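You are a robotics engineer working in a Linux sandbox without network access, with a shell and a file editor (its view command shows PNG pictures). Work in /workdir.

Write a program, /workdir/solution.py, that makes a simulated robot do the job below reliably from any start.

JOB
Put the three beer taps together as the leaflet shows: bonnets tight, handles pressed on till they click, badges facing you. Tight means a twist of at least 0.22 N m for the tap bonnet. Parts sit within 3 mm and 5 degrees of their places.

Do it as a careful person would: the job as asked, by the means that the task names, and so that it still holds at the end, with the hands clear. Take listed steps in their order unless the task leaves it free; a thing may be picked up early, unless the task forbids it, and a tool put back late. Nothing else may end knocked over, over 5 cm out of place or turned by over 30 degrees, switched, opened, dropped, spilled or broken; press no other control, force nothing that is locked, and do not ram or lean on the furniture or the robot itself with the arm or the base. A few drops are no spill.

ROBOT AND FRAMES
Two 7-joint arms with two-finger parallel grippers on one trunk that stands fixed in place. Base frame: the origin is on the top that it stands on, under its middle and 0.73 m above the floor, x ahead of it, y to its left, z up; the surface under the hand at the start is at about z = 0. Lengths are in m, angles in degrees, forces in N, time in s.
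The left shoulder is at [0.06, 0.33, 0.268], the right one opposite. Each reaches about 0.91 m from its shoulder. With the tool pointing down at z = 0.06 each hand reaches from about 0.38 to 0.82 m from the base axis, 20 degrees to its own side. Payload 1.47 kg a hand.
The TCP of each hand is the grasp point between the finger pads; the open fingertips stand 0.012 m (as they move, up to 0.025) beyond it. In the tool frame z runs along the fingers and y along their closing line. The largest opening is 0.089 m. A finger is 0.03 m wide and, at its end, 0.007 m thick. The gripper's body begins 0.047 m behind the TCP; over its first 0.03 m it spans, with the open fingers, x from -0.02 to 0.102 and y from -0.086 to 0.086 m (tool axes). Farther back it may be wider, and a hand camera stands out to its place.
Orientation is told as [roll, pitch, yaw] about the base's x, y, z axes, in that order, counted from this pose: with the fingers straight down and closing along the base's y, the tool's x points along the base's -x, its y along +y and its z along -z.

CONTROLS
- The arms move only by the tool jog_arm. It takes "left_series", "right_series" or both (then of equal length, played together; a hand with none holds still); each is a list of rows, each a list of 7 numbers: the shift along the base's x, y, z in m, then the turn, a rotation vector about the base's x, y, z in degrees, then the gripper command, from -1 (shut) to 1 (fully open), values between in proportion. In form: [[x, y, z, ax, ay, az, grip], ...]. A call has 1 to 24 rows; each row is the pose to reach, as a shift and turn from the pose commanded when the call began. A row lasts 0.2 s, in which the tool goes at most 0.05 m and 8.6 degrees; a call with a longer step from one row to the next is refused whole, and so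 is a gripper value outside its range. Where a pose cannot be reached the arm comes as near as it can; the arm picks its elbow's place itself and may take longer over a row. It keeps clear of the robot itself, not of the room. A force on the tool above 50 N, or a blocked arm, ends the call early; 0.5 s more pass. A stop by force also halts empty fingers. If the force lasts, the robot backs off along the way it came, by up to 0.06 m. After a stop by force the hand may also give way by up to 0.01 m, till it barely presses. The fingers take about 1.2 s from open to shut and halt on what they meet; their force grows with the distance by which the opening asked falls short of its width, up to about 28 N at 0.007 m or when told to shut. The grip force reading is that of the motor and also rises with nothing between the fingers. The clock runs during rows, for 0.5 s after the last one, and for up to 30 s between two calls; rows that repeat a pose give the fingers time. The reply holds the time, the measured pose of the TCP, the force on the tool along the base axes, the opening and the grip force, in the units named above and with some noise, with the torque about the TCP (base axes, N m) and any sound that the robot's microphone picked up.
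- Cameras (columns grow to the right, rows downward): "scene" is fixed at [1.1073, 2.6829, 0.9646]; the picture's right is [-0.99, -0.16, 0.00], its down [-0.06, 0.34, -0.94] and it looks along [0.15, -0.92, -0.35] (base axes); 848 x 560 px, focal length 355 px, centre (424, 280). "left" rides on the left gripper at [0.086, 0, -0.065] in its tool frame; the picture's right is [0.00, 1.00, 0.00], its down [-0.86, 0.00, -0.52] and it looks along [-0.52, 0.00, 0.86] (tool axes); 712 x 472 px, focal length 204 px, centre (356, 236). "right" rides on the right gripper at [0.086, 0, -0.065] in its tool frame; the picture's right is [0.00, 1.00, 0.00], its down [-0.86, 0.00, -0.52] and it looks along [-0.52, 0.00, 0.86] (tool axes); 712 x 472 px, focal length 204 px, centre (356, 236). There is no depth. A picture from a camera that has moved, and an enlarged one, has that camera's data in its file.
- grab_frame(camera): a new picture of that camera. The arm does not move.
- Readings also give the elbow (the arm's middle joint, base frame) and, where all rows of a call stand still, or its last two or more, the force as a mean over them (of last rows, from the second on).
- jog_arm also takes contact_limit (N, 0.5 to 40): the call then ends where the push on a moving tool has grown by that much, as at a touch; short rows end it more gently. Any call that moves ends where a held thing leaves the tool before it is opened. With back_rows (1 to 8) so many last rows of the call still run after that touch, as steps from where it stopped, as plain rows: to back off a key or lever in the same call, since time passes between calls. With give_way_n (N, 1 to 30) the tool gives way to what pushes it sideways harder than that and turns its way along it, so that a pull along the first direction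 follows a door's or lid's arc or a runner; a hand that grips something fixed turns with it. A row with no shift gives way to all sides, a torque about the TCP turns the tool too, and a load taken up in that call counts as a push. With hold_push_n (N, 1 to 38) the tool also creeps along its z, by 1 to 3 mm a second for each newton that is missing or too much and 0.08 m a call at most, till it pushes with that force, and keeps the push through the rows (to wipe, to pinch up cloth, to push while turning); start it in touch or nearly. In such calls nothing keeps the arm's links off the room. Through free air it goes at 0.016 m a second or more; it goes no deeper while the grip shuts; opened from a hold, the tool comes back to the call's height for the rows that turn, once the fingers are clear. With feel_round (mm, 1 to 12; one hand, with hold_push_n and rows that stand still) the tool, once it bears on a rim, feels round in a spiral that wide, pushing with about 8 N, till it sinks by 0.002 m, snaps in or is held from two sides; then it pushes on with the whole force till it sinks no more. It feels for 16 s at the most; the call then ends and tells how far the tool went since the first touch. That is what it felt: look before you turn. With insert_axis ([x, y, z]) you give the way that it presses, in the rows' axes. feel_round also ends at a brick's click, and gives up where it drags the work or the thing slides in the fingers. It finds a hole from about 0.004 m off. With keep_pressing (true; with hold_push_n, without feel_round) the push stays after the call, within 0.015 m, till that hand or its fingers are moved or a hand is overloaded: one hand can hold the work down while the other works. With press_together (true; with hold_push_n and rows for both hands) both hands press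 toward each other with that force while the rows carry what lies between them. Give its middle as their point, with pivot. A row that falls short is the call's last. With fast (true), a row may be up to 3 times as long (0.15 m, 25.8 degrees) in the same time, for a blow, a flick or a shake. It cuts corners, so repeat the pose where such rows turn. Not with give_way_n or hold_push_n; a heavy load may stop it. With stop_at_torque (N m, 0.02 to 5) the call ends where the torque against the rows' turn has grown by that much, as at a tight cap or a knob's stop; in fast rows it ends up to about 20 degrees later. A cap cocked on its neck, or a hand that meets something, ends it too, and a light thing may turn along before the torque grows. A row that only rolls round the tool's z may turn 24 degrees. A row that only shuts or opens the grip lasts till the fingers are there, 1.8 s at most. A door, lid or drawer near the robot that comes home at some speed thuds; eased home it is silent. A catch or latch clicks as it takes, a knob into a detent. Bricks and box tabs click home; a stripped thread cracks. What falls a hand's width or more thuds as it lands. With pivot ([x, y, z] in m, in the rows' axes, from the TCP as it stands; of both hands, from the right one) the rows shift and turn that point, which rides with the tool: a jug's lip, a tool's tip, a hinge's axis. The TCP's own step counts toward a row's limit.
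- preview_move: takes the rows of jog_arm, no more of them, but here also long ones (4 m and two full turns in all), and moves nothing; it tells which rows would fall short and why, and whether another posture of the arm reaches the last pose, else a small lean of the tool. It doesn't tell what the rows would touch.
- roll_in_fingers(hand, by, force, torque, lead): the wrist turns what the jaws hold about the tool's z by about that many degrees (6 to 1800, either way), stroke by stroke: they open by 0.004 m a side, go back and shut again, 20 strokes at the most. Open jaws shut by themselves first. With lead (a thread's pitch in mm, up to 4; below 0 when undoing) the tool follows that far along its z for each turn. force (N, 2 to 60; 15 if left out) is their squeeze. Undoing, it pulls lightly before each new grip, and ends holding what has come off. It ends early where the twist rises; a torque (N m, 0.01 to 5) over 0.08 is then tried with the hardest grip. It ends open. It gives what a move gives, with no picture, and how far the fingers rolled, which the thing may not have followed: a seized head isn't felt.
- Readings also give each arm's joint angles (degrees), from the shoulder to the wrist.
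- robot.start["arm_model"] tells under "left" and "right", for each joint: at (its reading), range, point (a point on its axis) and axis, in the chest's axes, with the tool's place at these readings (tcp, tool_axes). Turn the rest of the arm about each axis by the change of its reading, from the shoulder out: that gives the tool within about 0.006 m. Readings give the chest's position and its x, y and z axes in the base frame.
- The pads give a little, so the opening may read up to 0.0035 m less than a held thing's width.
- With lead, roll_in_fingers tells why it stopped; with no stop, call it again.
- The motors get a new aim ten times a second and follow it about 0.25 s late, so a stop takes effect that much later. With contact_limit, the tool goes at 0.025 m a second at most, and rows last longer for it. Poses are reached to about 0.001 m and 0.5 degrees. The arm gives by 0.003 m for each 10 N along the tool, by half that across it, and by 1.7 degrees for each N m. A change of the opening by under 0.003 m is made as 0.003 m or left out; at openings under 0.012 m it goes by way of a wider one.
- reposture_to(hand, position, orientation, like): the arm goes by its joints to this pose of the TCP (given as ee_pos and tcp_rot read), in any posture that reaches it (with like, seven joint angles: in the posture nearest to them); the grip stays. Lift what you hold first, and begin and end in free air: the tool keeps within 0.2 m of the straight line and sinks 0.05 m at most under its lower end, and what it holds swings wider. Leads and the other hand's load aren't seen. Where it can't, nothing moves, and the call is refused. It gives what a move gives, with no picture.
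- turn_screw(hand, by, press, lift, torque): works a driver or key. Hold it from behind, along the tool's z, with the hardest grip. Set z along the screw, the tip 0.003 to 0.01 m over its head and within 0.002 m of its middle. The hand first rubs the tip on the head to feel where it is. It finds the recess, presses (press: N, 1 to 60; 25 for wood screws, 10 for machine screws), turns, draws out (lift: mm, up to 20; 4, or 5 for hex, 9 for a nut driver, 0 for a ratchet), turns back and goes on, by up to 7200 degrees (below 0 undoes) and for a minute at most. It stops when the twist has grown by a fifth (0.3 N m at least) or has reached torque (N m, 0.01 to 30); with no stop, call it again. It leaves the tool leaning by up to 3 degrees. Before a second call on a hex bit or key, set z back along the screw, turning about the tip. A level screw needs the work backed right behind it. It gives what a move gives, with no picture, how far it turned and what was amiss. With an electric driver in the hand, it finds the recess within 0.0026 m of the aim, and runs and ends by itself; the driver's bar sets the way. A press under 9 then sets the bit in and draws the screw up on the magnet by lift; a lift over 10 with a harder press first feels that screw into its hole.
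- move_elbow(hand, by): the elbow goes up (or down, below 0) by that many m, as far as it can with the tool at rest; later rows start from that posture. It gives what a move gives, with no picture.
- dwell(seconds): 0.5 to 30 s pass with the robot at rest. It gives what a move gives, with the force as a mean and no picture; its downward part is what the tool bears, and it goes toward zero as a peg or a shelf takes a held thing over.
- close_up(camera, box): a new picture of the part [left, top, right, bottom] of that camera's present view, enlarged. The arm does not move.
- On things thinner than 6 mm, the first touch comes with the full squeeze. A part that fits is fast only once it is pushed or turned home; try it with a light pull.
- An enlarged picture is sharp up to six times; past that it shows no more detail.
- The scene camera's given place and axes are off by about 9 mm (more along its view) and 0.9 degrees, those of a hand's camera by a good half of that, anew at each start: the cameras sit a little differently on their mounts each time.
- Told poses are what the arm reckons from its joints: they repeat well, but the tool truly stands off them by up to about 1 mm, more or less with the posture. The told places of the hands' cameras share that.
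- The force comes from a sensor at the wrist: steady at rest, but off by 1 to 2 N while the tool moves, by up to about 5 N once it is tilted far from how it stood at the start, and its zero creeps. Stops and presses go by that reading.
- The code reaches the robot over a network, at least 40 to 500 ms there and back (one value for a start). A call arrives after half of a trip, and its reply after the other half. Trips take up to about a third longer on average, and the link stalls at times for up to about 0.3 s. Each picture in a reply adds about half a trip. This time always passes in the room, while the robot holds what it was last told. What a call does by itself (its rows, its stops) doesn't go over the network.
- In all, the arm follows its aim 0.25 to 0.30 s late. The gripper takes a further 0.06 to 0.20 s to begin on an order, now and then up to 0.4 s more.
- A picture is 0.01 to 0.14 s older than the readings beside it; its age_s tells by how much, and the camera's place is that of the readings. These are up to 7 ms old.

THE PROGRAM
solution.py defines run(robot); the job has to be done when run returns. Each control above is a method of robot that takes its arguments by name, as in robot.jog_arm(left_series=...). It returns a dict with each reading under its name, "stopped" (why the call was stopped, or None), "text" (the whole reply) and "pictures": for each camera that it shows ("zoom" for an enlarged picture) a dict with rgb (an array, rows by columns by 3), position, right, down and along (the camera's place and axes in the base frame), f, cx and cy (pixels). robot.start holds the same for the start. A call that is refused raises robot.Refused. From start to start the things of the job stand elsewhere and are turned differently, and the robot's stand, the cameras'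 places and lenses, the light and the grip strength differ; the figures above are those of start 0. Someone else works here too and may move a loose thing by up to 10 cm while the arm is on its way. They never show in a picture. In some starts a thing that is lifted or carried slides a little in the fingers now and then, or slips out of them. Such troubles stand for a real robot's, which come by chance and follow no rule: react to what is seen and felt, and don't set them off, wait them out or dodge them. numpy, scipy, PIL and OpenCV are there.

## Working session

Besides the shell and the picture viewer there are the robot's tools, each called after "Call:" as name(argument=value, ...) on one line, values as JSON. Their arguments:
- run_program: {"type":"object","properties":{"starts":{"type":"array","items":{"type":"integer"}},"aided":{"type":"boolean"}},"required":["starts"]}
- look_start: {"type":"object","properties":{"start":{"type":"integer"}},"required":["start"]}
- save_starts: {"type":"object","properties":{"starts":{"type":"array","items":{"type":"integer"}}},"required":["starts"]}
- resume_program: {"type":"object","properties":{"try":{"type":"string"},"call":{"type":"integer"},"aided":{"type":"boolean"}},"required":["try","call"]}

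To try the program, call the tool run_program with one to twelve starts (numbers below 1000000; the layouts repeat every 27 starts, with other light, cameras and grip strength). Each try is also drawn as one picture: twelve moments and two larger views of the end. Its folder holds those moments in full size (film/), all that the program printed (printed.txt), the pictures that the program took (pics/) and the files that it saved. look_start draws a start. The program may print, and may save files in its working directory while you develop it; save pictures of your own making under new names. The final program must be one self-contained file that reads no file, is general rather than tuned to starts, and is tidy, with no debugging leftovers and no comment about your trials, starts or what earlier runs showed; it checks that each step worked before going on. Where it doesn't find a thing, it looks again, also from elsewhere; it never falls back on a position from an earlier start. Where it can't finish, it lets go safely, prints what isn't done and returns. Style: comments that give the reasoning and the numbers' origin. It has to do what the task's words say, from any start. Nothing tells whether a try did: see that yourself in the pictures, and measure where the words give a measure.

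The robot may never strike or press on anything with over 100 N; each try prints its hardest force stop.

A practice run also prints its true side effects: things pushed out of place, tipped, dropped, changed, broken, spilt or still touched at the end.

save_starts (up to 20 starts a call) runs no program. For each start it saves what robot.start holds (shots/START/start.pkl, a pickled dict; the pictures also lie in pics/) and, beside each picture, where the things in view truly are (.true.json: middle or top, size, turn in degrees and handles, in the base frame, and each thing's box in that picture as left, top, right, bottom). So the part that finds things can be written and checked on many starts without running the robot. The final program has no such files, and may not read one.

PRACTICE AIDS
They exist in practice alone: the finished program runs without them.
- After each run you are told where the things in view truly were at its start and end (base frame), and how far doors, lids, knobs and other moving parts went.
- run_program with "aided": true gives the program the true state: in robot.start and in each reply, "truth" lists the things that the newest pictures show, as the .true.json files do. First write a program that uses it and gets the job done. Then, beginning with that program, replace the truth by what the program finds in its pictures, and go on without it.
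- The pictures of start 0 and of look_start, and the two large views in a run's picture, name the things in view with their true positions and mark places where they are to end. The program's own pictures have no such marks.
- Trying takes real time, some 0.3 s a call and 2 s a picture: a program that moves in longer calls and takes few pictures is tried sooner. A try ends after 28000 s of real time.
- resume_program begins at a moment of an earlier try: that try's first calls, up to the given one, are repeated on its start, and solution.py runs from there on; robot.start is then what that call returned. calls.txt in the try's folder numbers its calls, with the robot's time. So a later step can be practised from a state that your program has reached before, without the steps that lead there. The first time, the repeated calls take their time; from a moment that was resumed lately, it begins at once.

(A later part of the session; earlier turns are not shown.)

```bash
cd /workdir; cat dev/src/4_hand.py dev/src/5_space.py
```

```text
# ------------------------------------------------------------------------------------------------
# The arm. The font and all parts are within the left arm's reach, so it works alone.
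# ------------------------------------------------------------------------------------------------

SHOULDER = np.array([0.06, 0.33, 0.268])
UPPER_ARM, FOREARM, FLANGE = 0.298, 0.351, 0.247  # shoulder to elbow to wrist, and on to the TCP
FULL_OPENING = 0.0889
FINGERS_DOWN = np.diag([-1.0, 1.0, -1.0])


class Trouble(Exception):
    """A step did not work; it may be tried again."""


class Blocked(Exception):
    """The arm itself met something; going on would only lean on it again."""


class Stance(Pose):
    """A pose of the tool: turned by yaw, with the wrist leant to the camera's side by lean.

    The fingers always close along a level line. yaw is not wrapped, since the wrist cannot turn
    all the way round.
    """

    def __init__(self, place, yaw, lean=0.0):
        super().__init__(place, turn(yaw * UP) @ turn([0, -lean, 0]) @ FINGERS_DOWN)
        self.yaw, self.lean = float(yaw), float(lean)

    def shifted(self, shift):
        return Stance(self.place + shift, self.yaw, self.lean)

    def backed(self, distance):
        """The stance drawn back along the fingers."""
        return self.shifted(-distance * self.axes[:, 2])

    def posture(self):
        """The places of elbow and wrist and the forearm's slope, or None if it is out of reach.

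        The arm keeps clear of itself only, and a wall and a window sill are close behind it. So
        its posture is worked out here, with the elbow above the line from shoulder to wrist.
        """
        tool = self.axes[:, 2]
        flange = self.place - FLANGE * tool - SHOULDER
        if np.hypot(flange[0], flange[1]) < 0.17:
            return None
        forearm = unit(flange * [1, 1, 0])
        for _ in range(5):
            # The wrist's centre is 0.076 m off the tool's axis toward the forearm, so it is found
            # in rounds.
            wrist = flange - 0.076 * unit(forearm - tool * (forearm @ tool))
            reach, out = norm(wrist), unit(wrist * [1, 1, 0])
            if not 0.13 < reach < 0.63:
                return None
            rise = np.arcsin(wrist[2] / reach) + np.arccos(
                (UPPER_ARM ** 2 + reach ** 2 - FOREARM ** 2) / (2 * UPPER_ARM * reach))
            elbow = UPPER_ARM * (np.cos(rise) * out + np.sin(rise) * UP)
            # The forearm's axis points 12.75 degrees below the line from elbow to wrist.
            slope = np.arctan2((wrist - elbow)[2], (wrist - elbow) @ out) - np.radians(12.75)
            forearm = np.cos(slope) * out + np.sin(slope) * UP
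        return SHOULDER + elbow, SHOULDER + wrist, slope

    def path_to(self, goal, step, degrees):
        swing = np.hypot(goal.yaw - self.yaw, goal.lean - self.lean)
        count = int(np.ceil(max(norm(goal.place - self.place) / step, swing / degrees, 1e-6)))
        start, end = ([*s.place, s.yaw, s.lean] for s in (self, goal))
        return [Stance(v[:3], *v[3:]) for v in np.linspace(start, end, count + 1)[1:]]


def outward(place):
    """The yaw at which the camera is on the side away from the shoulder: mid-range for joint 7."""
    return heading(place - SHOULDER) - 180


def comfortable(stance):
    """Whether the arm holds this stance clear of the wall and with its wrist well in range."""
    if stance.posture is None:
        return False
    elbow, wrist, slope = stance.posture
    tool, out = stance.axes[:, 2], unit((wrist - SHOULDER) * [1, 1, 0])
    flange = stance.place - FLANGE * tool
    roll = np.degrees(np.arctan2(tool[1] * out[0] - tool[0] * out[1],
                                 tool @ (np.sin(slope) * out - np.cos(slope) * UP)))
    bend = np.degrees(np.arccos((np.cos(slope) * out + np.sin(slope) * UP) @ tool))
    twist = heading((flange - wrist) @ stance.axes)
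    # The elbow and its housing, 0.11 m to its side, stay 0.06 m and more from the wall at
    # x = -0.24. Swung far to the right, the shoulder's housing would turn toward the sill.
    clear = elbow[0] > -0.095 and elbow[0] - 0.11 * out[1] > -0.18 and heading(out) > -35
    # With the wrist nearly straight, its joints spin for a small move of the tool.
    return (clear and bend > 15 and abs(roll) < 115 and abs(twist) < 158
            and abs(stance.yaw - outward(flange)) < 158)


def fingertip(opening):
    """How far the fingertips stand beyond the TCP: they swing on links 0.055 m long."""
    return np.sqrt(0.055 ** 2 - (opening / 2 - 0.009) ** 2) - 0.03


@functools.cache
def hand_boxes(opening):
    """Boxes (low corner, high corner) round the hand in the tool frame: three for each finger,
    then the links, the gripper's body as it widens to the wrist, a block on it, and the camera."""
    tip, half = fingertip(opening), opening / 2
    finger = [((-0.015, half, tip - 0.028), (0.015, half + 0.008, tip)),
              ((-0.015, half, tip - 0.047), (0.015, half + 0.016, tip - 0.028)),
              ((-0.012, half, tip - 0.058), (0.012, half + 0.025, tip - 0.04))]
    other = [((a[0], -b[1], a[2]), (b[0], -a[1], b[2])) for a, b in finger]
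    links = 0.056 + 0.35 * opening
    return np.array(finger + other + [
        ((-0.012, -links, -0.08), (0.012, links, max(tip - 0.07, -0.047) - 0.003)),
        ((-0.02, -0.052, -0.077), (0.02, 0.052, -0.047)),
        ((-0.031, -0.052, -0.11), (0.031, 0.052, -0.077)),
        ((-0.046, -0.052, -0.25), (0.046, 0.052, -0.11)),
        ((-0.057, -0.018, -0.112), (-0.02, 0.018, -0.076)),
        ((0.03, -0.018, -0.12), (0.11, 0.018, -0.056))])


def corners(box):
    return np.array(list(itertools.product(*zip(*box))))


def gap(points, boxes):
    """The least distance of any of the points from any of the boxes."""
    boxes = np.asarray(boxes, float)
    outside = np.maximum(boxes[:, None, 0] - points, points - boxes[:, None, 1])
    return float(np.sqrt((np.maximum(outside, 0) ** 2).sum(axis=2).min(initial=1.0)))


class Hand:
    """The left arm with its gripper and camera.

    pose is what the arm reads, stance what it is meant to hold, and aim the pose from which the
    robot counts the next rows.
    """

    def __init__(self, robot):
        self.robot = robot
        self.take(robot.start)
        self.stance = Stance(self.pose.place, wrapped(robot.start['left_tcp_rot'][2], -135))
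        self.aim = self.pose
        self.opening = self.width
        self.holds = 0.0  # the width of what is carried
        self.clicks = 0
        self.zero = self.force
        self.mount = Pose(np.zeros(3))
        first = Shot(robot.start['pictures']['left'], self.mount)
        self.camera = self.pose.inverse() @ first.told
        self.f, self.size = first.f, first.size

    def call(self, control, **arguments):
        try:
            return getattr(self.robot, control)(**arguments)
        except self.robot.Refused as refusal:
            raise Trouble(f'{control} was refused: {refusal}') from None

    def take(self, reply):
        self.reply = reply
        axes = Rotation.from_euler('xyz', reply['left_tcp_rot'], degrees=True).as_matrix()
        self.pose = Pose(reply['left_ee_pos'], axes @ FINGERS_DOWN)
        self.force = np.array(reply['left_force'])
        self.twist = reply['left_moment'][2]
        self.width = reply['left_width']

    def rows(self, stances):
        grip = np.clip(2 * self.opening / FULL_OPENING - 1, -1, 1)
        return [np.r_[s.place - self.aim.place, turn_between(self.aim.axes, s.axes), grip].tolist()
                for s in stances]

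    def lost_hold(self):
        # The pads give by up to 0.0035 m.
        return self.width < self.holds - 0.004

    def jog(self, stances, **options):
        """Go through these stances; gives why the move was stopped, or None."""
        self.take(self.call('jog_arm', left_series=self.rows(stances), **options))
        stopped = self.reply['stopped']
        self.clicks += 'snap' in self.reply['text'] or 'click' in self.reply['text']
        if stopped:
            near = min([self.stance] + stances,
                       key=lambda s: norm(turn_between(s.axes, self.pose.axes)))
            yaw = near.yaw + turn_between(near.axes, self.pose.axes)[2]
            self.stance, self.aim = Stance(self.pose.place, yaw, near.lean), self.pose
        else:
            self.stance = self.aim = stances[-1]
        if 'on something outside' in (stopped or ''):
            raise Blocked(stopped)
        if self.lost_hold():
            raise Trouble('the part left the fingers')
        return stopped

    def move(self, goal, step=0.035, **options):
        """Go straight to a stance; gives why the move was stopped, or None."""
        # Steps stay under a row's 0.05 m and 8.6 degrees; the last row repeats to come to rest.
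        path = self.stance.path_to(goal, step, 7.5)
        for k in range(0, len(path), 20):
            rows = path[k:k + 20]
            stopped = self.jog(rows + rows[-1:], **options)
            if stopped:
                return stopped
        return None

    def go(self, goal, step=0.035):
        """Go straight to a stance through free air."""
        for _ in range(2):
            stopped = self.move(goal, step)
            if stopped:
                raise Trouble(f'the arm was stopped: {stopped}')
            if norm(self.pose.place - goal.place) < 0.004:
                # In free air what is left is the arm's own error; half is made up next time.
                self.aim = Pose((self.aim.place + self.pose.place) / 2,
                                turn(turn_between(goal.axes, self.pose.axes) / 2) @ goal.axes)
                return
            self.stance, self.aim = Stance(self.pose.place, goal.yaw, goal.lean), self.pose
        raise Trouble('the arm fell short of its goal')

    def settle(self, goal):
        """Go to a stance to within 0.3 mm sideways, about the play in the parts' fits."""
        for _ in range(4):
            self.go(goal)
            if norm((self.pose.place - goal.place) * [1, 1, 0.4]) < 0.0003:
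                return

    def tare(self):
        """Count the push from here: the sensor's zero creeps and changes with the lean."""
        self.zero = self.force

    def push(self):
        return self.force - self.zero

    def press(self, lowest, most, home=-1.0):
        """Push straight down till the TCP is at the height lowest, the push reaches most, a click
        is heard, or the tool sinks no further once it is under the height home.

        Sideways it gives way to the push, so that a part is led by its guide and does not jam.
        """
        # The tool is pushed aside by 0.15 mm for each newton; along its axis, with the pads, 0.45.
        axis, clicks = self.pose.place + 0.00015 * self.push(), self.clicks
        for _ in range(40):
            push, height = self.push(), self.pose.place[2]
            if push[2] > most or height < lowest or self.clicks > clicks:
                return
            step = min(0.003, 0.00045 * (most - push[2]) + 0.0005)
            side = (0.6 * (axis - self.pose.place) + 0.0002 * push) * [1, 1, 0]
            stopped = self.jog([self.stance.shifted(side - step * UP)])
            if stopped or (height < home and height - self.pose.place[2] < 0.3 * step):
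                return

    def ease_off(self):
        """Take the spring out of the arm, so that it does not jump when the fingers open."""
        self.jog([Stance(self.pose.place, self.stance.yaw, self.stance.lean)] * 2)

    def feel_round(self, millimetres):
        """Spiral on a rim till the held part sinks in."""
        start = self.stance
        if not self.jog([start], hold_push_n=8, feel_round=millimetres, insert_axis=[0, 0, -1]):
            # Without a stop the arm stays sprung: it aims 0.6 mm a newton beyond where it reads.
            self.stance = Stance(self.pose.place, start.yaw, start.lean)
            self.aim = self.stance.shifted(-0.0006 * self.push())

    def untwist(self):
        """Undo the drift of joints 1 and 3 against each other, which turns the upper arm's
        housings toward the wall. Small steps keep the tool where it is."""
        for _ in range(4):
            joints = np.array(self.reply['left_joint angles'])
            if abs(joints[2]) < 18:
                return
            like = joints + np.clip(joints[2], -22, 22) * np.array([1, 0, -1, 0, 0, 0, 0])
            self.aim = self.pose
            self.take(self.call('reposture_to', hand='left', position=self.reply['left_ee_pos'],
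                                orientation=self.reply['left_tcp_rot'], like=like.tolist()))

    def reaches(self, stances):
        return 'fall short' not in self.call('preview_move', left_series=self.rows(stances))['text']

    def grip(self, opening):
        self.opening, self.holds = opening, 0.0
        self.jog([self.stance] * 2)

    def park_other(self):
        """Draw the right hand back to its own side, at its height, out of the left wrist's way."""
        shift = -0.15 - self.reply['right_ee_pos'][1]
        if shift < -0.01:
            rows = [[0, float(y), 0, 0, 0, 0, 1] for y in np.linspace(0, shift, 12)]
            self.take(self.call('jog_arm', right_series=rows))

    def look(self, at=None, extent=None):
        """A picture; if a point is given, enlarged to what lies within extent of it."""
        if at is None:
            picture = self.call('grab_frame', camera='left')['pictures']['left']
        else:
            inner = (self.pose @ self.camera @ self.mount).inner(at)
            zoom = np.clip(self.size[1] / 2 * norm(inner) / (self.f * extent), 1.2, 6)
            half = self.size / 2 / zoom
            middle = np.clip(self.size / 2 + self.f * inner[:2] / inner[2], half, self.size - half)
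            box = [int(round(v)) for v in (*(middle - half), *(middle + half))]
            picture = self.call('close_up', camera='left', box=box)['pictures']['zoom']
        fingers = [self.pose.outer(corners(box)) for box in hand_boxes(self.width)[:6]]
        return Shot(picture, self.mount, fingers)


# ------------------------------------------------------------------------------------------------
# Keeping clear
# ------------------------------------------------------------------------------------------------

def font_surface(font):
    """Points on the font and on the leaflet that leans back behind it."""
    points = [level_grid((-0.0275, 0), (0.0725, 0.15), 0.006, 0.007),  # the foot plate
              level_grid((0.005, 0), (0.03, 0.125), TRAY, 0.006)]
    for y in (-PITCH, 0, PITCH):
        # A tap tapers down to its spout, and a level neck joins it to the bar.
        points += [circle(np.interp(z, (0.052, 0.068), (0.005, 0.014)), z, 12)[0] + [0, y, 0]
                   for z in np.linspace(0.031, RIM, 11)]
        points += [circle(0.013, x, 8)[0][:, [2, 0, 1]] + [0, y, 0.082]
                   for x in np.arange(-0.05, -0.015, 0.008)]
        points += [level_grid((-SOCKET_BACK, y), (0.008, 0.016), SOCKET_TOP - down, 0.008)
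                   for down in (0, 0.01, 0.02)]
    # The bar, and the two pillars that carry it.
    points += [circle(0.019, y, 12)[0][:, [0, 2, 1]] + [-SOCKET_BACK, 0, 0.076]
               for y in np.arange(-0.14, 0.141, 0.008)]
    points += [level_grid((-SOCKET_BACK, y), (0.02, 0.005), z, 0.01)
               for y in (-0.126, 0.126) for z in np.arange(0.015, 0.08, 0.008)]
    points += [level_grid((-0.115 - 0.7 * z, 0.04), (0, 0.26), z, 0.015)
               for z in np.arange(0, 0.28, 0.015)]
    return font.outer(np.vstack([p.reshape(-1, 3) for p in points]))


def stand_surface(part):
    """Points on top of what a part stands in or on: a ring, the rack's rails, a peg or nothing."""
    points = {'piston': circle(0.011, 0.008, 10)[0],
              'badge': level_grid((0, 0), (0.01, 0.04), 0.012, 0.01).reshape(-1, 3),
              'bonnet': np.zeros((0, 3))}.get(part.kind, circle(0.003, 0.012, 4)[0])
    return part.pose.outer(points)


MARGIN = 0.012  # in passing: the error of the models and of a hand that cuts a corner


def clearance(stance, points, opening, held=None):
    """How near the arm, with what it holds, comes to the points or to the counter.

    It is below 0 for a stance that the arm should not take at all.
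    """
    if not comfortable(stance):
        return -1.0
    boxes, near = hand_boxes(opening), stance.inner(points)
    # What is not within 0.02 m of the hand's outermost measures cannot matter.
    near = near[(abs(near - [0.015, 0, -0.08]) < [0.115, 0.11, 0.19]).all(axis=1)]
    # The counter is flat and known, so it may come 3 mm nearer than anything else. Under all but
    # the fingers there may be a board, whose edges alone are known.
    lowest = stance.place[2] + (boxes * stance.axes[2]).min(axis=1).sum(axis=1)
    clear = min(gap(near, boxes), min(lowest[:6].min(), lowest[6:].min() - BOARD) + 0.003,
                gap(points, [[stance.posture[1]] * 2]) - 0.055)  # the wrist's housing, as a ball
    if held:
        clear = min(clear, held.shape.distance(held.pose.inner(near)).min(initial=1.0),
                    stance.outer(held.surface())[:, 2].min())
    return clear


def route(start, goal, points, opening, held):
    """The stances on the shortest of some ways to a goal that keep clear, or None."""
    def open_way(a, b, margin=MARGIN):
        path = a.path_to(b, 0.012, 6)
        # The end and every fourth stance first, since most ways fail there already.
        return all(clearance(s, points, opening, held) >= margin for s in path[::-4] + path)

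    @functools.cache
    def exits(end):
        """Stances above and beside an end that can be reached from it, and the end itself."""
        # An end that is close to things may be left in any way that comes no closer.
        margin = np.clip(0.8 * clearance(end, points, opening, held), 1e-4, MARGIN)
        asides = [np.zeros(3)] + [turn((outward(end.place) + swing) * UP) @ [-out, 0, 0]
                                  for out in (-0.06, 0.06, 0.12) for swing in (-40, 0, 40)]
        found = [end.shifted(aside + rise * UP)
                 for rise in (0, 0.03, 0.06, 0.1, 0.15, 0.2) for aside in asides]
        return [end] + found[1:], functools.cache(lambda s: s is end or open_way(end, s, margin))

    @functools.cache
    def direct(a, b):
        (firsts, may_leave), (lasts, may_arrive) = exits(a), exits(b)
        ways = [(a, first, last, b) for first in firsts for last in lasts]
        ways.sort(key=lambda way: sum(norm(p.place - q.place) for p, q in zip(way, way[1:])))
        return next((list(dict.fromkeys(way))[1:] for way in ways if may_leave(way[1])
                     and may_arrive(way[2]) and open_way(way[1], way[2])), None)

    # Between stances that lean far, the wrist may have to come upright on the way.
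    hubs = [Stance([0.33, np.clip(end.place[1], 0.45, 0.75), 0.3], end.yaw) for end in (start, goal)]
    for stops in ([], hubs[:1], hubs[1:], hubs):
        ends = [start, *stops, goal]
        if all(map(direct, ends, ends[1:])):
            return sum(map(direct, ends, ends[1:]), [])
    return None


class Space:
    """What stands on the counter, and the ways of the hand round it."""

    def __init__(self, hand):
        self.hand = hand
        self.fixed = np.zeros((0, 3))
        self.loose, self.mounted = [], []
        self.unsure = []  # a stray part as it was last known
        self.held = None

    def obstacles(self, but=None):
        parts = [part for part in self.loose + self.mounted + self.unsure if part is not but]
        return np.vstack([self.fixed] + [part.surface() for part in parts])

    def free(self, stance, points, margin=MARGIN):
        return clearance(stance, points, self.hand.width, self.held) >= margin

    def travel(self, goal):
        """Take the hand to a stance by a way that keeps clear."""
        hand, points = self.hand, self.obstacles()
        way = route(hand.stance, goal, points, hand.width, self.held)
        if way is None:
            raise Trouble('no clear way was found')
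        for end in way:
            # A long turn is made in pieces, between which the arm's posture is put right.
            for stance in hand.stance.path_to(end, 1, 75):
                if self.free(hand.stance, points):
                    hand.untwist()
                hand.go(stance)

    def viewpoint(self, target, yaw, lean=0, distance=0.19, side=0.0, unhidden=False):
        """A free stance, near the one asked for, that sees the target above the fingertips.

        With unhidden, nothing known may stand in the line of sight.
        """
        points = self.obstacles()
        options = itertools.product((0, 0.03, 0.06, 0.1, 0.15), range(-40, 41, 5),
                                    range(-60, 61, 20))
        # 0.03 m further away costs as much as 18 degrees off the direction asked for.
        for further, more, swing in sorted(options, key=lambda o: np.abs(o) @ [600, 1, 1]):
            # 8 degrees above the camera's axis the fingers are just out of the way.
            sight = (distance + further) * np.array([-0.39, 0, 0.92]) + [0, side, 0]
            axes = Stance(target, yaw + swing, lean + more).axes
            stance = Stance(target - axes @ (self.hand.camera.place + sight), yaw + swing,
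                            lean + more)
            if -30 <= stance.lean <= 45 and self.free(stance, points, MARGIN + 0.003):
                ray = np.linspace(target - axes @ sight, target - 0.04 * axes @ unit(sight), 16)
                if not unhidden or np.linalg.norm(points - ray[:, None], axis=2).min() > 0.012:
                    return stance
        raise Trouble('no place to look from was found')

    def stereo(self, target, extent, yaw, lean=0, distance=0.19):
        """Two enlarged pictures of what lies within extent of a point, 0.07 m apart."""
        side = -np.copysign(0.07, (self.hand.pose.place - target) @ Stance(target, yaw).axes[:, 1])
        shots = []
        for offset in (side, 0):
            self.travel(self.viewpoint(target, yaw, lean, distance, offset))
            shots.append(self.hand.look(target, extent))
        return shots

    def look_round(self, target, extent):
        """Enlarged pictures of a point from up to four sides, aslant to show ends and flanks."""
        shots = []
        for swing in (90, 30, -30, -90):
            with contextlib.suppress(Trouble):
                stance = self.viewpoint(target, outward(target) + swing, 20, unhidden=True)
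                if not shots or norm(stance.place - self.hand.pose.place) > 0.01:
                    self.travel(stance)
                    shots.append(self.hand.look(target, extent))
        return shots
```

```bash
cd /workdir; cat dev/src/6_plan.py; sed -n 1,250p dev/src/7_job.py
```

```text
# ------------------------------------------------------------------------------------------------
# Where to take hold
# ------------------------------------------------------------------------------------------------

# For each kind of part, in the leaflet's order: its width in the fingers, their opening before
# they close, the fingertips' height above its foot, and its foot's height above the tap's rim
# when it is home. Long parts are held above what goes into the tap; short ones as low as can be.
Fit = collections.namedtuple('Fit', 'width opening grip_height seat')
FITS = {
    'piston': Fit(0.0087, 0.03, 0.043, -0.03),
    'seal': Fit(0.0213, 0.036, 0.0, 0.0),
    'bonnet': Fit(0.035, 0.05, 0.0, -0.0085),
    'collar': Fit(0.02, 0.034, 0.0, 0.0125),
    'handle': Fit(0.0244, 0.042, 0.043, 0.0255),
    'badge': Fit(0.008, 0.024, 0.06, -0.0055),
}
FLOOR_GAP = 0.0022  # under the fingertips: the error of the arm and of a part's measured height


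def upright_lean(held):
    """The lean of the hand at which a part with this pose in the tool stands upright."""
    return float(np.degrees(np.arctan2(-held.axes[0, 2], -held.axes[2, 2])))


def standing_grasps(space, part):
    """The stances that take an upright part with room to spare, the best first."""
    fit, foot = FITS[part.kind], part.pose.place
    points = space.obstacles(but=part)
    if part.kind == 'badge':
        # By its faces, with the print on the tool's y side.
        yaws = [wrapped(heading(part.pose.axes[:, 0]) - 90, outward(foot))]
    else:
        yaws = outward(foot) + np.arange(-90, 91, 15)
    rated = []
    for yaw, lean in itertools.product(yaws, range(-10, 41, 5)):
        axes, slope = Stance(foot, yaw, lean).axes, np.radians(abs(lean))
        # A leaning fingertip takes the part nearer its lower corner, which stays off the board.
        along = 0.0075 * np.clip(lean / 15, -1, 1)
        height = max(fit.grip_height, FLOOR_GAP + (0.015 - abs(along)) * np.sin(slope))
        grasp = Stance(foot + height * UP - axes @ [along, 0, fingertip(fit.width)], yaw, lean)
        way = [grasp, grasp.backed(0.02), grasp.backed(0.04), grasp.shifted(0.03 * UP)]
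        clear = min(clearance(stance, points, fit.opening) for stance in way)
        if clear > 0.002:
            # 2 mm more room is worth 10 degrees of lean, or 60 of yaw away from the taps' yaw.
            rated.append((abs(lean) / 10 + abs(yaw - outward(foot) + 20) / 60
                          - min(clear, MARGIN) / 0.002, grasp))
    return [grasp for _, grasp in sorted(rated, key=lambda option: option[0])]


# ------------------------------------------------------------------------------------------------
# Standing a fallen part up
# ------------------------------------------------------------------------------------------------

# On the counter the hand can lean this far before its body or its camera comes down on it. That
# is a quarter turn in all, so a part that is upside down takes two rounds.
LEAN_BACK, LEAN_FORWARD = -55, 35

PLAY = 0.012  # how much wider than a fallen part the fingers open: it is found to within 2 mm

# By how much a part may be off upright, and off lying, and still drop into that rest when it is
# let go: about half of the angle at which it would tip over its edge.
SLACK = {'piston': (8, 25), 'seal': (33, 11), 'bonnet': (29, 15), 'collar': (29, 15),
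         'handle': (5.5, 25), 'badge': (2.5, 35)}

# The stretches of its axis by which a long part can be taken, as heights above its foot.
STRETCHES = {'piston': [(0.002, 0.028), (0.034, 0.075)], 'handle': [(0.05, 0.078), (0.002, 0.024)]}

# How two fingers close on a part: on its faces or else on its round flank, its width there, and
# points midway between the touches, each of which stands for 2 mm of hold.
class Pinch(collections.namedtuple('Pinch', 'on_faces width points')):
    def opening(self):
        return min(self.width + PLAY, FULL_OPENING)


# How to take a part: the stance, the pinch, and the shift that gets it clear. For a fallen part
# also the lean at which to set it down, and the rounds that it still needs then.
Way = collections.namedtuple('Way', 'grasp pinch out next_lean rounds', defaults=(0, 0))


def round_axis(part):
    """The axis about which a part is round; that of a badge runs through its faces."""
    return part.pose.axes[:, 0 if part.kind == 'badge' else 2]


def pinches(part):
    shape = part.shape
    if part.kind == 'badge':
        middle = shape.middle * UP
        through = np.linspace(-0.0035, 0.0035, 5)[:, None] * [1, 0, 0]
        return [Pinch(False, 2 * shape.radius, middle + through),
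                Pinch(True, 0.008, middle + circle(0.02, 0, 16)[0][:, [2, 0, 1]])]
    found = []
    for low, high in STRETCHES.get(part.kind, [(0.0005, shape.height - 0.0005)]):
        heights = np.arange(high, low, -0.002)
        width = 2 * np.interp(heights, shape.heights, shape.radii).mean()
        found.append(Pinch(False, width, heights[:, None] * UP))
    # By its end faces, much of their rim must be on the pads, or it would tip between them.
    rim = circle(0.9 * shape.radii[[0, -1]].min(), shape.height / 2, 5)[0]
    return found + [Pinch(True, shape.height, rim)]


def squared_up(part, tool, pinch):
    """A part as it is in the tool once the fingers have closed on it: midway between them, and
    flat against them."""
    axis, centre = round_axis(part) @ tool.axes, pinch.points.mean(axis=0)
    flat = unit(axis * ([0, 1, 0] if pinch.on_faces else [1, 0, 1]))
    axes = turn(np.degrees(np.cross(axis, flat))) @ tool.axes.T @ part.pose.axes
    place = tool.inner(part.pose.outer(centre)) * [1, 0, 1] - axes @ centre
    return Part(part.kind, part.colour, Pose(place, axes))


def best_rest(held, doubt):
    """The lean at which to let go of a held part, the rounds still needed, and the risk of it.

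    doubt is by how many degrees the part may sit otherwise in the fingers than is thought.
    """
    leans = np.arange(LEAN_BACK, LEAN_FORWARD + 0.5)
    ups = np.c_[-np.sin(np.radians(leans)), 0 * leans, -np.cos(np.radians(leans))]
    tilts = np.degrees(np.arccos(np.clip(ups @ held.pose.axes[:, 2], -1, 1)))
    slant = np.degrees(np.arccos(np.clip(abs(ups @ round_axis(held)), 0, 1)))
    upright, lying = SLACK[held.kind]
    # A seal and a collar are the same both ways up.
    misfits = [(slant if held.kind in ('seal', 'collar') else tilts, upright),
               (slant if held.kind == 'badge' else 90 - slant, lying)]
    misfits += [(180 - tilts, upright)] * (held.kind == 'bonnet')
    for rounds, (misfit, slack) in enumerate(misfits):
        risk = ((misfit + doubt) / slack) ** 2
        # Where the lean makes little difference, the hand had best be upright.
        best = (risk + (leans / 150) ** 2).argmin()
        if risk[best] < 1:
            return leans[best], rounds, risk[best]
    return None


def finger_places(part, frame, points, next_lean):
    """Places for the middle of the fingertips on a part, in a frame at its middle, with merits.

    The fingertips stay off the floor, and as far as they can also off that on which the part is
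    to be set down at next_lean. The best place of each stretch and depth is given.
    """
    points, skin = frame.inner(part.pose.outer(points)), frame.inner(part.surface())
    x, z = np.mgrid[-34:35, -22:32].reshape(2, -1, 1) / 1000

    def spare(lean):
        up = Stance(UP, 0, lean).axes[2]
        return (x * up[0] + z * up[2] - 0.015 * abs(up[0]) - (skin @ up).min())[:, 0]

    # The pad is 0.03 m wide and as long; a point counts in full from 3 mm inside its edge.
    inside = np.minimum(0.015 - abs(points[:, 0] - x), 0.015 - abs(points[:, 2] - z + 0.015))
    hold = 0.002 * np.clip(inside / 0.003, 0, 1).sum(axis=1)
    # What the fingertips stand out below it, the part will drop when it is let go.
    drop = np.maximum(0.001 - spare(next_lean), 0) / SLACK[part.kind][0]
    merit = np.minimum(hold, 0.012) / 0.005 - drop / 0.00015 - 10 * np.hypot(x, z - 0.008)[:, 0]
    height, x, z = spare(frame.lean), x[:, 0], z[:, 0]
    found = set()
    # Beside a board or a peg the fingertips may have to stay higher.
    for side, rise in itertools.product(range(-32, 33, 8), (0, 0.004, BOARD)):
        fits = (abs(x - side / 1000) < 0.0045) & (height > FLOOR_GAP + rise) & (hold > 0.0035) & (drop < 0.0003)
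        if fits.any():
            found.add(np.where(fits, merit, -np.inf).argmax())
    return [(np.array([x[k], 0, z[k]]), merit[k]) for k in found]


def way_out(part, grasp, opening, points):
    """The shift along which the hand comes to a fallen part and takes it away, with the room that
    it has: along the fingers, straight up, or from under something toward the wrist's side."""
    back = -grasp.axes[:, 2]
    # A peg on which the part has come down is no obstacle to lifting it.
    others = points[part.shape.distance(part.pose.inner(points)) > 0.001]
    others = others[np.linalg.norm(others - part.middle(), axis=1) < 0.1]
    for way in (back, UP, unit(unit(back * [1, 1, 0]) + 0.2 * UP)):
        shifts = np.array([0.006, 0.015, 0.025, 0.035, 0.045])[:, None] * way
        stances = [grasp.shifted(shift) for shift in shifts]
        if (all(part.shape.distance(part.pose.inner(others - shift)).min(initial=1) > 0
                for shift in shifts)
                and all(gap(s.inner(part.surface()), hand_boxes(opening)) > 0.002 for s in stances)):
            room = min(clearance(stance, points, opening) for stance in stances)
            if room > 0.001:
                return shifts[-1], room
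    return None, 0.0


def fallen_grasps(part, points, leans=range(-70, 41, 5)):
    """Ways to take a part that rests anyhow and to bring it nearer to upright, the best first."""
    rated, axis = [], round_axis(part)
    points = points[np.linalg.norm(points - part.middle(), axis=1) < 0.33]
    for pinch, swing in itertools.product(pinches(part), range(0, 360, 10)):
        middle = part.pose.outer(pinch.points.mean(axis=0))
        # Counted from the part's own heading, so that one yaw is just square to it.
        yaw = wrapped(heading(part.pose.axes[:, 2]) + swing, outward(middle))
        along = np.degrees(np.arcsin(min(abs(axis @ turn(yaw * UP)[:, 1]), 1)))
        askew = 90 - along if pinch.on_faces else along
        for lean in leans if askew < 15 else ():
            frame = Stance(middle, yaw, lean)
            held = squared_up(part, frame, pinch)
            rest = comfortable(frame) and best_rest(held, 0.3 * askew)
            for place, merit in finger_places(part, frame, pinch.points, rest[0]) if rest else ():
                tcp = place - fingertip(pinch.width) * UP
                # The fingers must close on this width, and not on a thicker place beside it.
                if gap(held.surface() - tcp, hand_boxes(pinch.width + 0.004)) > 0.0004:
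                    # A round saved outweighs all else; 5 mm of hold are worth 10 degrees askew.
                    cost = (5 * rest[1] + 2 * rest[2] + askew / 10 - merit + abs(lean) / 120
                            + abs(yaw - outward(middle)) / 180)
                    grasp = Stance(frame.outer(tcp), yaw, lean)
                    rated.append((cost, Way(grasp, pinch, None, *rest[:2])))
    found = []
    for cost, way in sorted(rated, key=lambda option: option[0]):
        # So are 2 mm of room, up to 6 mm. With all of that, the rest can do no better than these.
        if len(found) >= 6 and cost - 3 > found[5][0]:
            break
        openings = way.pinch.width, way.pinch.opening()
        room = min(clearance(way.grasp, points, opening) for opening in openings)
        if room > 0.001:
            out, more = way_out(part, way.grasp, openings[1], points)
            if out is not None:
                found.append((cost - min(room, more, 0.006) / 0.002, way._replace(out=out)))
                found.sort(key=lambda option: option[0])
    return [way for _, way in found[:6]]


def settled(part, rounds):
    """A part as it comes to rest on the counter, when let go near the rest that it is meant for."""
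    axis, middle = round_axis(part), part.middle()
    level = (part.kind == 'badge') != (rounds == 1)
    swing = np.cross(axis, unit(axis * ([1, 1, 0] if level else [0, 0, 1])))
    axes = turn(unit(swing) * np.degrees(np.arcsin(norm(swing)))) @ part.pose.axes
    if rounds == 0:
        axes = turn(heading(axes[:, 0]) * UP)
    foot = (middle - axes[:, 2] * part.shape.height / 2)[:2]
    return Part(part.kind, part.colour, Pose([*foot, -(part.shape.skin @ axes[2]).min()], axes))


def resting_stances(space, held, way, spots, points):
    """Stances that set a part, taken in this way, down on a spot where it can be taken again."""
    tip = corners(hand_boxes(way.pinch.width)[0])
    for spot, swing in itertools.product(spots, sorted(range(-135, 136, 30), key=abs)):
        stance = Stance(np.zeros(3), outward(spot) + swing, way.next_lean)
        skin = stance.outer(held.surface())
        centre = (skin.min(axis=0) + skin.max(axis=0)) / 2
        lowest = min(skin[:, 2].min(), stance.outer(tip)[:, 2].min())
        stance = stance.shifted(spot - [*centre[:2], lowest])
        resting = settled(Part(held.kind, held.colour, stance @ held.pose), way.rounds)
        # The fingertips may come right down to the counter here, since it is found by touch.
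        stances = [stance.shifted(0.003 * UP), stance.backed(0.05), stance.shifted(0.035 * UP)]
        if (resting.shape.distance(resting.pose.inner(points)).min() > 0.008
                and all(clearance(s, points, way.pinch.opening()) > 0.004 for s in stances)):
            if way.rounds:
                following = fallen_grasps(resting, points, (LEAN_BACK, LEAN_FORWARD - 3, LEAN_FORWARD))
                if following and following[0].rounds < way.rounds:
                    yield stance
            elif standing_grasps(space, resting):
                yield stance


# ------------------------------------------------------------------------------------------------
# The job
# ------------------------------------------------------------------------------------------------

# Middle and half size of the counter within the left arm's reach, where the font and the parts
# must be, and of the wider stretch over which a part that falls may roll.
WORK_AREA = (0.3, 0.62), (0.19, 0.46)
COUNTER = (0.28, 0.56), (0.22, 0.56)

# Views (x, y, z, yaw, lean) over the work area from above all that stands there. They differ in
# yaw as much as in place, which the calibration needs. The second lot is for a second try.
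VIEWS = ([(0.33, 0.72, 0.33, -10, 0), (0.3, 0.55, 0.3, -90, 0), (0.3, 0.4, 0.27, -170, 12),
          (0.4, 0.35, 0.3, -180, 0), (0.4, 0.6, 0.3, -180, 15), (0.27, 0.64, 0.3, -180, -10),
          (0.4, 0.8, 0.3, -180, 0), (0.27, 0.88, 0.27, -180, 0), (0.3, 0.8, 0.3, -240, 0)],
         [(0.3, 0.75, 0.28, -150, 0), (0.3, 0.62, 0.28, -210, 0), (0.33, 0.5, 0.28, -150, 0)])

FULL_PUSH = 39  # push fits take up to about 35 N; at 50 N the arm stops by itself
TIGHT = 0.3     # N m: the 0.22 asked for, with room for the error of the reading


class Tap:
    def __init__(self, name, rim, socket):
        self.name, self.rim, self.socket = name, rim, socket
        self.stem = rim + STEM_TOP * UP
        self.colour = None

    def mouth(self, kind):
        """Where the foot of a part of this kind first meets the tap."""
        return {'piston': self.rim, 'badge': self.socket.place}.get(kind, self.stem)

    def part(self, kind):
        """The part of this kind as it sits when it is home."""
        foot = np.r_[self.mouth(kind)[:2], self.rim[2] + FITS[kind].seat]
        colour = self.colour if kind in ('handle', 'badge') else None
        return Part(kind, colour, Pose(foot, self.socket.axes))


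class Job:
    def __init__(self, robot):
        self.hand = Hand(robot)
        self.space = Space(self.hand)
        self.taps, self.done = [], set()
        self.front = 0.0        # the yaw that has the camera in front of the font
        self.views = []         # the wide views: stances, with the pictures first taken from them
        self.latest = []        # the newest pictures from these stances
        self.gone = []          # parts as they stood in those first pictures
        self.felt = []          # points at which the fingertips met something unseen
        self.missing = False    # a part has gone astray and is yet to be searched for
        self.taken_at = None    # the grasp with which the held part was taken

    # ---- the first look ----

    def calibrate(self, shots):
        self.hand.mount = find_mount(shots)
        print('mount', self.hand.mount.place * 1000, turn_between(np.eye(3), self.hand.mount.axes))  #dbg
        for shot in shots:
            shot.correct(self.hand.mount)

    def survey(self):
        """Calibrate the camera, and find the font, the parts and the taps' colours."""
        hand = self.hand
        for views in VIEWS:
            for *place, yaw, lean in views:
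                hand.untwist()
                hand.go(Stance(place, yaw, lean), 0.045)
                self.views.append((hand.stance, hand.look()))
            self.latest = [shot for _, shot in self.views]
            self.calibrate(self.latest)
            font = find_font(self.latest, *WORK_AREA)
            if font:
                break
        else:
            raise Trouble('the font was not found')
        self.space.fixed = font_surface(font)
        self.front = wrapped(heading(font.axes[:, 0]) - 180, outward(font.place))
        self.take_stock(self.latest + self.measure_taps(font), *WORK_AREA, [BOARD])
        self.space.fixed = np.vstack([self.space.fixed, *map(stand_surface, self.space.loose)])
        self.read_leaflet(font)

    def measure_taps(self, font):
        """Measure rims and sockets from close by; gives the wide pictures taken on the way."""
        hand = self.hand
        near, wide = [], []
        # The same yaws as in placing, so that what is left of the camera's error is the same too.
        for x, y, z, swing, lean in ((-0.03, 0.05, 0.2, -60, 0), (-0.02, 0.06, 0.2, 0, 0),
                                     (-0.02, -0.06, 0.2, 0, 0), (0.08, 0, 0.2, 0, 20),
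                                     (-0.03, -0.05, 0.22, 90, 0), (-0.1, 0, 0.23, 90, 0)):
            self.space.travel(Stance(font.outer([x, y, z]), self.front + swing, lean))
            near.append((swing, hand.look(font.outer([-SOCKET_BACK / 2, 0, RIM]), 0.11)))
            if swing == 0:
                wide.append(hand.look())
        self.calibrate(self.latest + wide + [shot for _, shot in near])
        for name, y in (('left', -PITCH), ('middle', 0), ('right', PITCH)):
            rim, _ = refined([shot for swing, shot in near if swing == 0], 'rim',
                             font @ Pose([0, y, RIM]))
            socket = Pose(rim.place + font.axes @ [-SOCKET_BACK, 0, SOCKET_TOP - RIM], font.axes)
            socket, _ = refined([shot for swing, shot in near if swing >= 0], 'socket', socket, FINE)
            print('tap', rim.place * 1000, socket.place * 1000)  #dbg
            self.taps.append(Tap(name, rim.place, Pose(socket.place, font.axes)))
        return wide

    def read_leaflet(self, font):
        for x, y, lean in ((-0.07, 0.06, 15), (-0.08, 0.13, 10), (-0.04, 0, 25), (-0.06, -0.05, 15)):
            with contextlib.suppress(Trouble):
                self.space.travel(Stance(font.outer([x, y, 0.24]), self.front, lean))
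                shot = self.hand.look(font.outer([-0.17, y + 0.02, 0.07]), 0.1)
                colours = read_colours(shot, font)
                print('colours', colours)  #dbg
                if colours:
                    for tap, colour in zip(self.taps, colours):
                        tap.colour = colour
                    return

    def take_stock(self, shots, middle, half, floors):
        """Replace what was known of the loose parts in an area by what the pictures show."""
        def within(part):
            return (abs(part.pose.place[:2] - middle) < half).all()

        found = [part for kind in FITS
                 for colour in (COLOURS if kind in ('handle', 'badge') else [None])
                 for part in find_parts(shots, kind, colour, middle, half, floors)]
        self.space.loose = ([part for part in self.space.loose if not within(part)]
                            + [part for part in found if within(part)])
        print('stock', len(self.space.loose), [(p.kind[:3], *map(int, p.pose.place * 1000)) for p in found])  #dbg

    # ---- finding a part ----

    def stock(self, kind, colour):
        return [part for part in self.space.loose if (part.kind, part.colour) == (kind, colour)]

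    def scan(self, middle):
        """Take stock anew within 0.13 m of a point: a thing may have been moved by 0.1 m."""
        target, shots = np.r_[middle[:2], 0.03], []
        for swing, side in ((40, 0.06), (0, 0), (-40, -0.06)):
            self.space.travel(self.space.viewpoint(target, outward(target) + swing, 0, 0.26, side))
            shots.append(self.hand.look(target, 0.19))
        self.take_stock(shots, target[:2], (0.13, 0.13), (0, BOARD))

    def identify(self, kind, colour, spot):
        """Look closely for a part that rests in any way at a spot; gives it and its support."""
        shots = self.space.look_round(spot, 0.035 + 0.5 * SHAPES[kind].height)
        if len(shots) < 2:
            return None, 0.0
        known = [part.middle() for part in self.space.loose if part.kind == kind]
        pose, support = find_fallen(shots, kind, spot, known)
        part = Part(kind, colour, pose)
        hue = colour or {'seal': 'red', 'collar': 'brass'}.get(kind)
        coloured = filled(shots, hue, (part.surface() + part.middle()) / 2).mean() if hue else 1
        print('identify', kind, spot * 1000, part.middle() * 1000, 'tilt %.0f head %.0f support %.2f colour %.2f' % (pose.tilt(), heading(pose.axes[:, 2]), support, coloured), len(shots))  #dbg
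        DEV(self, 'identify', part, (shots, spot))  #dbg
        new = all(norm(other.middle() - part.middle()) > 0.012 for other in self.space.loose)
        return part, support * (new and coloured > 0.15)

    def likely_spots(self):
        """Where a stray part was last known, then where the counter has changed since the start."""
        hints = [part.middle() for part in self.space.unsure]
        yield from hints
        self.hand.grip(FULL_OPENING)
        self.latest = []
        for stance, _ in self.views:
            self.space.travel(stance)
            self.latest.append(self.hand.look())
        grid = level_grid(*COUNTER, 0.014, 0.002)
        first = [shot for _, shot in self.views]
        known = [part.surface() for part in self.gone + self.space.mounted]
        DEV(self, 'search', None, (first, self.latest, known))  #dbg
        # It may have come to lie just where another part stood, so such places come next.
        for explained, count in ((known, 3), ([], 8)):
            for spot, _ in peaks(grid, changes(first, self.latest, grid, explained), 0.04, count):
                print('   spot', spot * 1000, '%.1f' % _)  #dbg
                if all(norm((spot - other)[:2]) > 0.012 for other in hints):
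                    hints.append(spot)
                    yield spot

    def search(self, kind, colour):
        """Look for a stray part till it is found for sure; else take the best that was seen."""
        best, least = None, 0.46
        for spot in self.likely_spots():
            part, support = self.identify(kind, colour, spot)
            if support > least:
                best, least = part, support
            if support > SURE_SUPPORT:
                break
        self.space.loose += [best] * (best is not None)
        self.missing, self.space.unsure = False, []

    def locate(self, kind, colour):
        """A loose part of this kind, stood up if need be and measured from close by, or None."""
        areas = [(x, y) for x in (0.28, 0.4) for y in (0.33, 0.87, 0.6)]
        searched, stuck = False, []
        for _ in range(16):
            known = self.stock(kind, colour)
            within_reach = [part for part in known if part not in stuck]
            if self.missing or not (known or searched):
                self.search(kind, colour)
                searched = True
            elif within_reach:
                # A fallen part first; else the furthest, which leaves room for the near ones.
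                part = max(within_reach,
                           key=lambda p: (p.fallen(), norm(p.pose.place[:2] - SHOULDER[:2])))
                if part.fallen() or not standing_grasps(self.space, part):
                    stuck += [part] * (not self.turn_over(part))
                elif self.measure(part):
                    return part
                else:
                    self.gone.append(Part(kind, colour, part.pose))
                    self.scan(part.pose.place)
                    self.missing = len(self.stock(kind, colour)) < len(known)
            elif areas and not known:
                self.scan(areas.pop(0))
        return None

    def measure(self, part):
        """Measure an upright part from the side from which it is taken; False if it has gone."""
        grasp = standing_grasps(self.space, part)[0]
        shots = self.space.stereo(part.middle(), part.extent() + 0.008, grasp.yaw, grasp.lean)
        upright = Pose(part.pose.place, turn(heading(part.pose.axes[:, 0]) * UP))
        pose, support = refined(shots, part.kind, upright)
        if part.kind == 'badge':
            # One that has been knocked leans in its rack.
            pose, support = max([(pose, support + 0.05)] + [
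                leaning(shots, 'badge', upright, tilt) for tilt in (-11, -6, 6, 11)],
                key=lambda fit: fit[1])
        print('located', part.kind, part.colour, pose.place * 1000, 'moved', (pose.place - part.pose.place) * 1000, 'tilt %.0f' % pose.tilt(), '%.2f' % support)  #dbg
        if support < LEAST_SUPPORT or norm(pose.place - part.pose.place) > 0.008:
            return False
        part.pose = pose
        return True

    def shows_print(self, pose, swing):
        """Look at the x side of an upright badge, from swing degrees off its axis."""
        middle = pose.outer(SHAPES['badge'].middle * UP)
        yaw = wrapped(heading(pose.axes[:, 0]) + 180 + swing, outward(middle))
        self.space.travel(self.space.viewpoint(middle, yaw, 20, 0.17))
        return printed(self.hand.look(middle, 0.045), pose)

    def find_front(self, badge):
        """Turn a badge's frame so that its x is the way that the print faces."""
        back = badge.pose @ Pose(np.zeros(3), turn(180 * UP))
        for pose, swing in ((badge.pose, 0), (back, 50), (badge.pose, 40), (back, -50)):
            with contextlib.suppress(Trouble):
                if self.shows_print(pose, swing):
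                    badge.pose = pose
                    return
        raise Trouble('the print on the badge was not seen')

    # ---- taking and setting down ----
```

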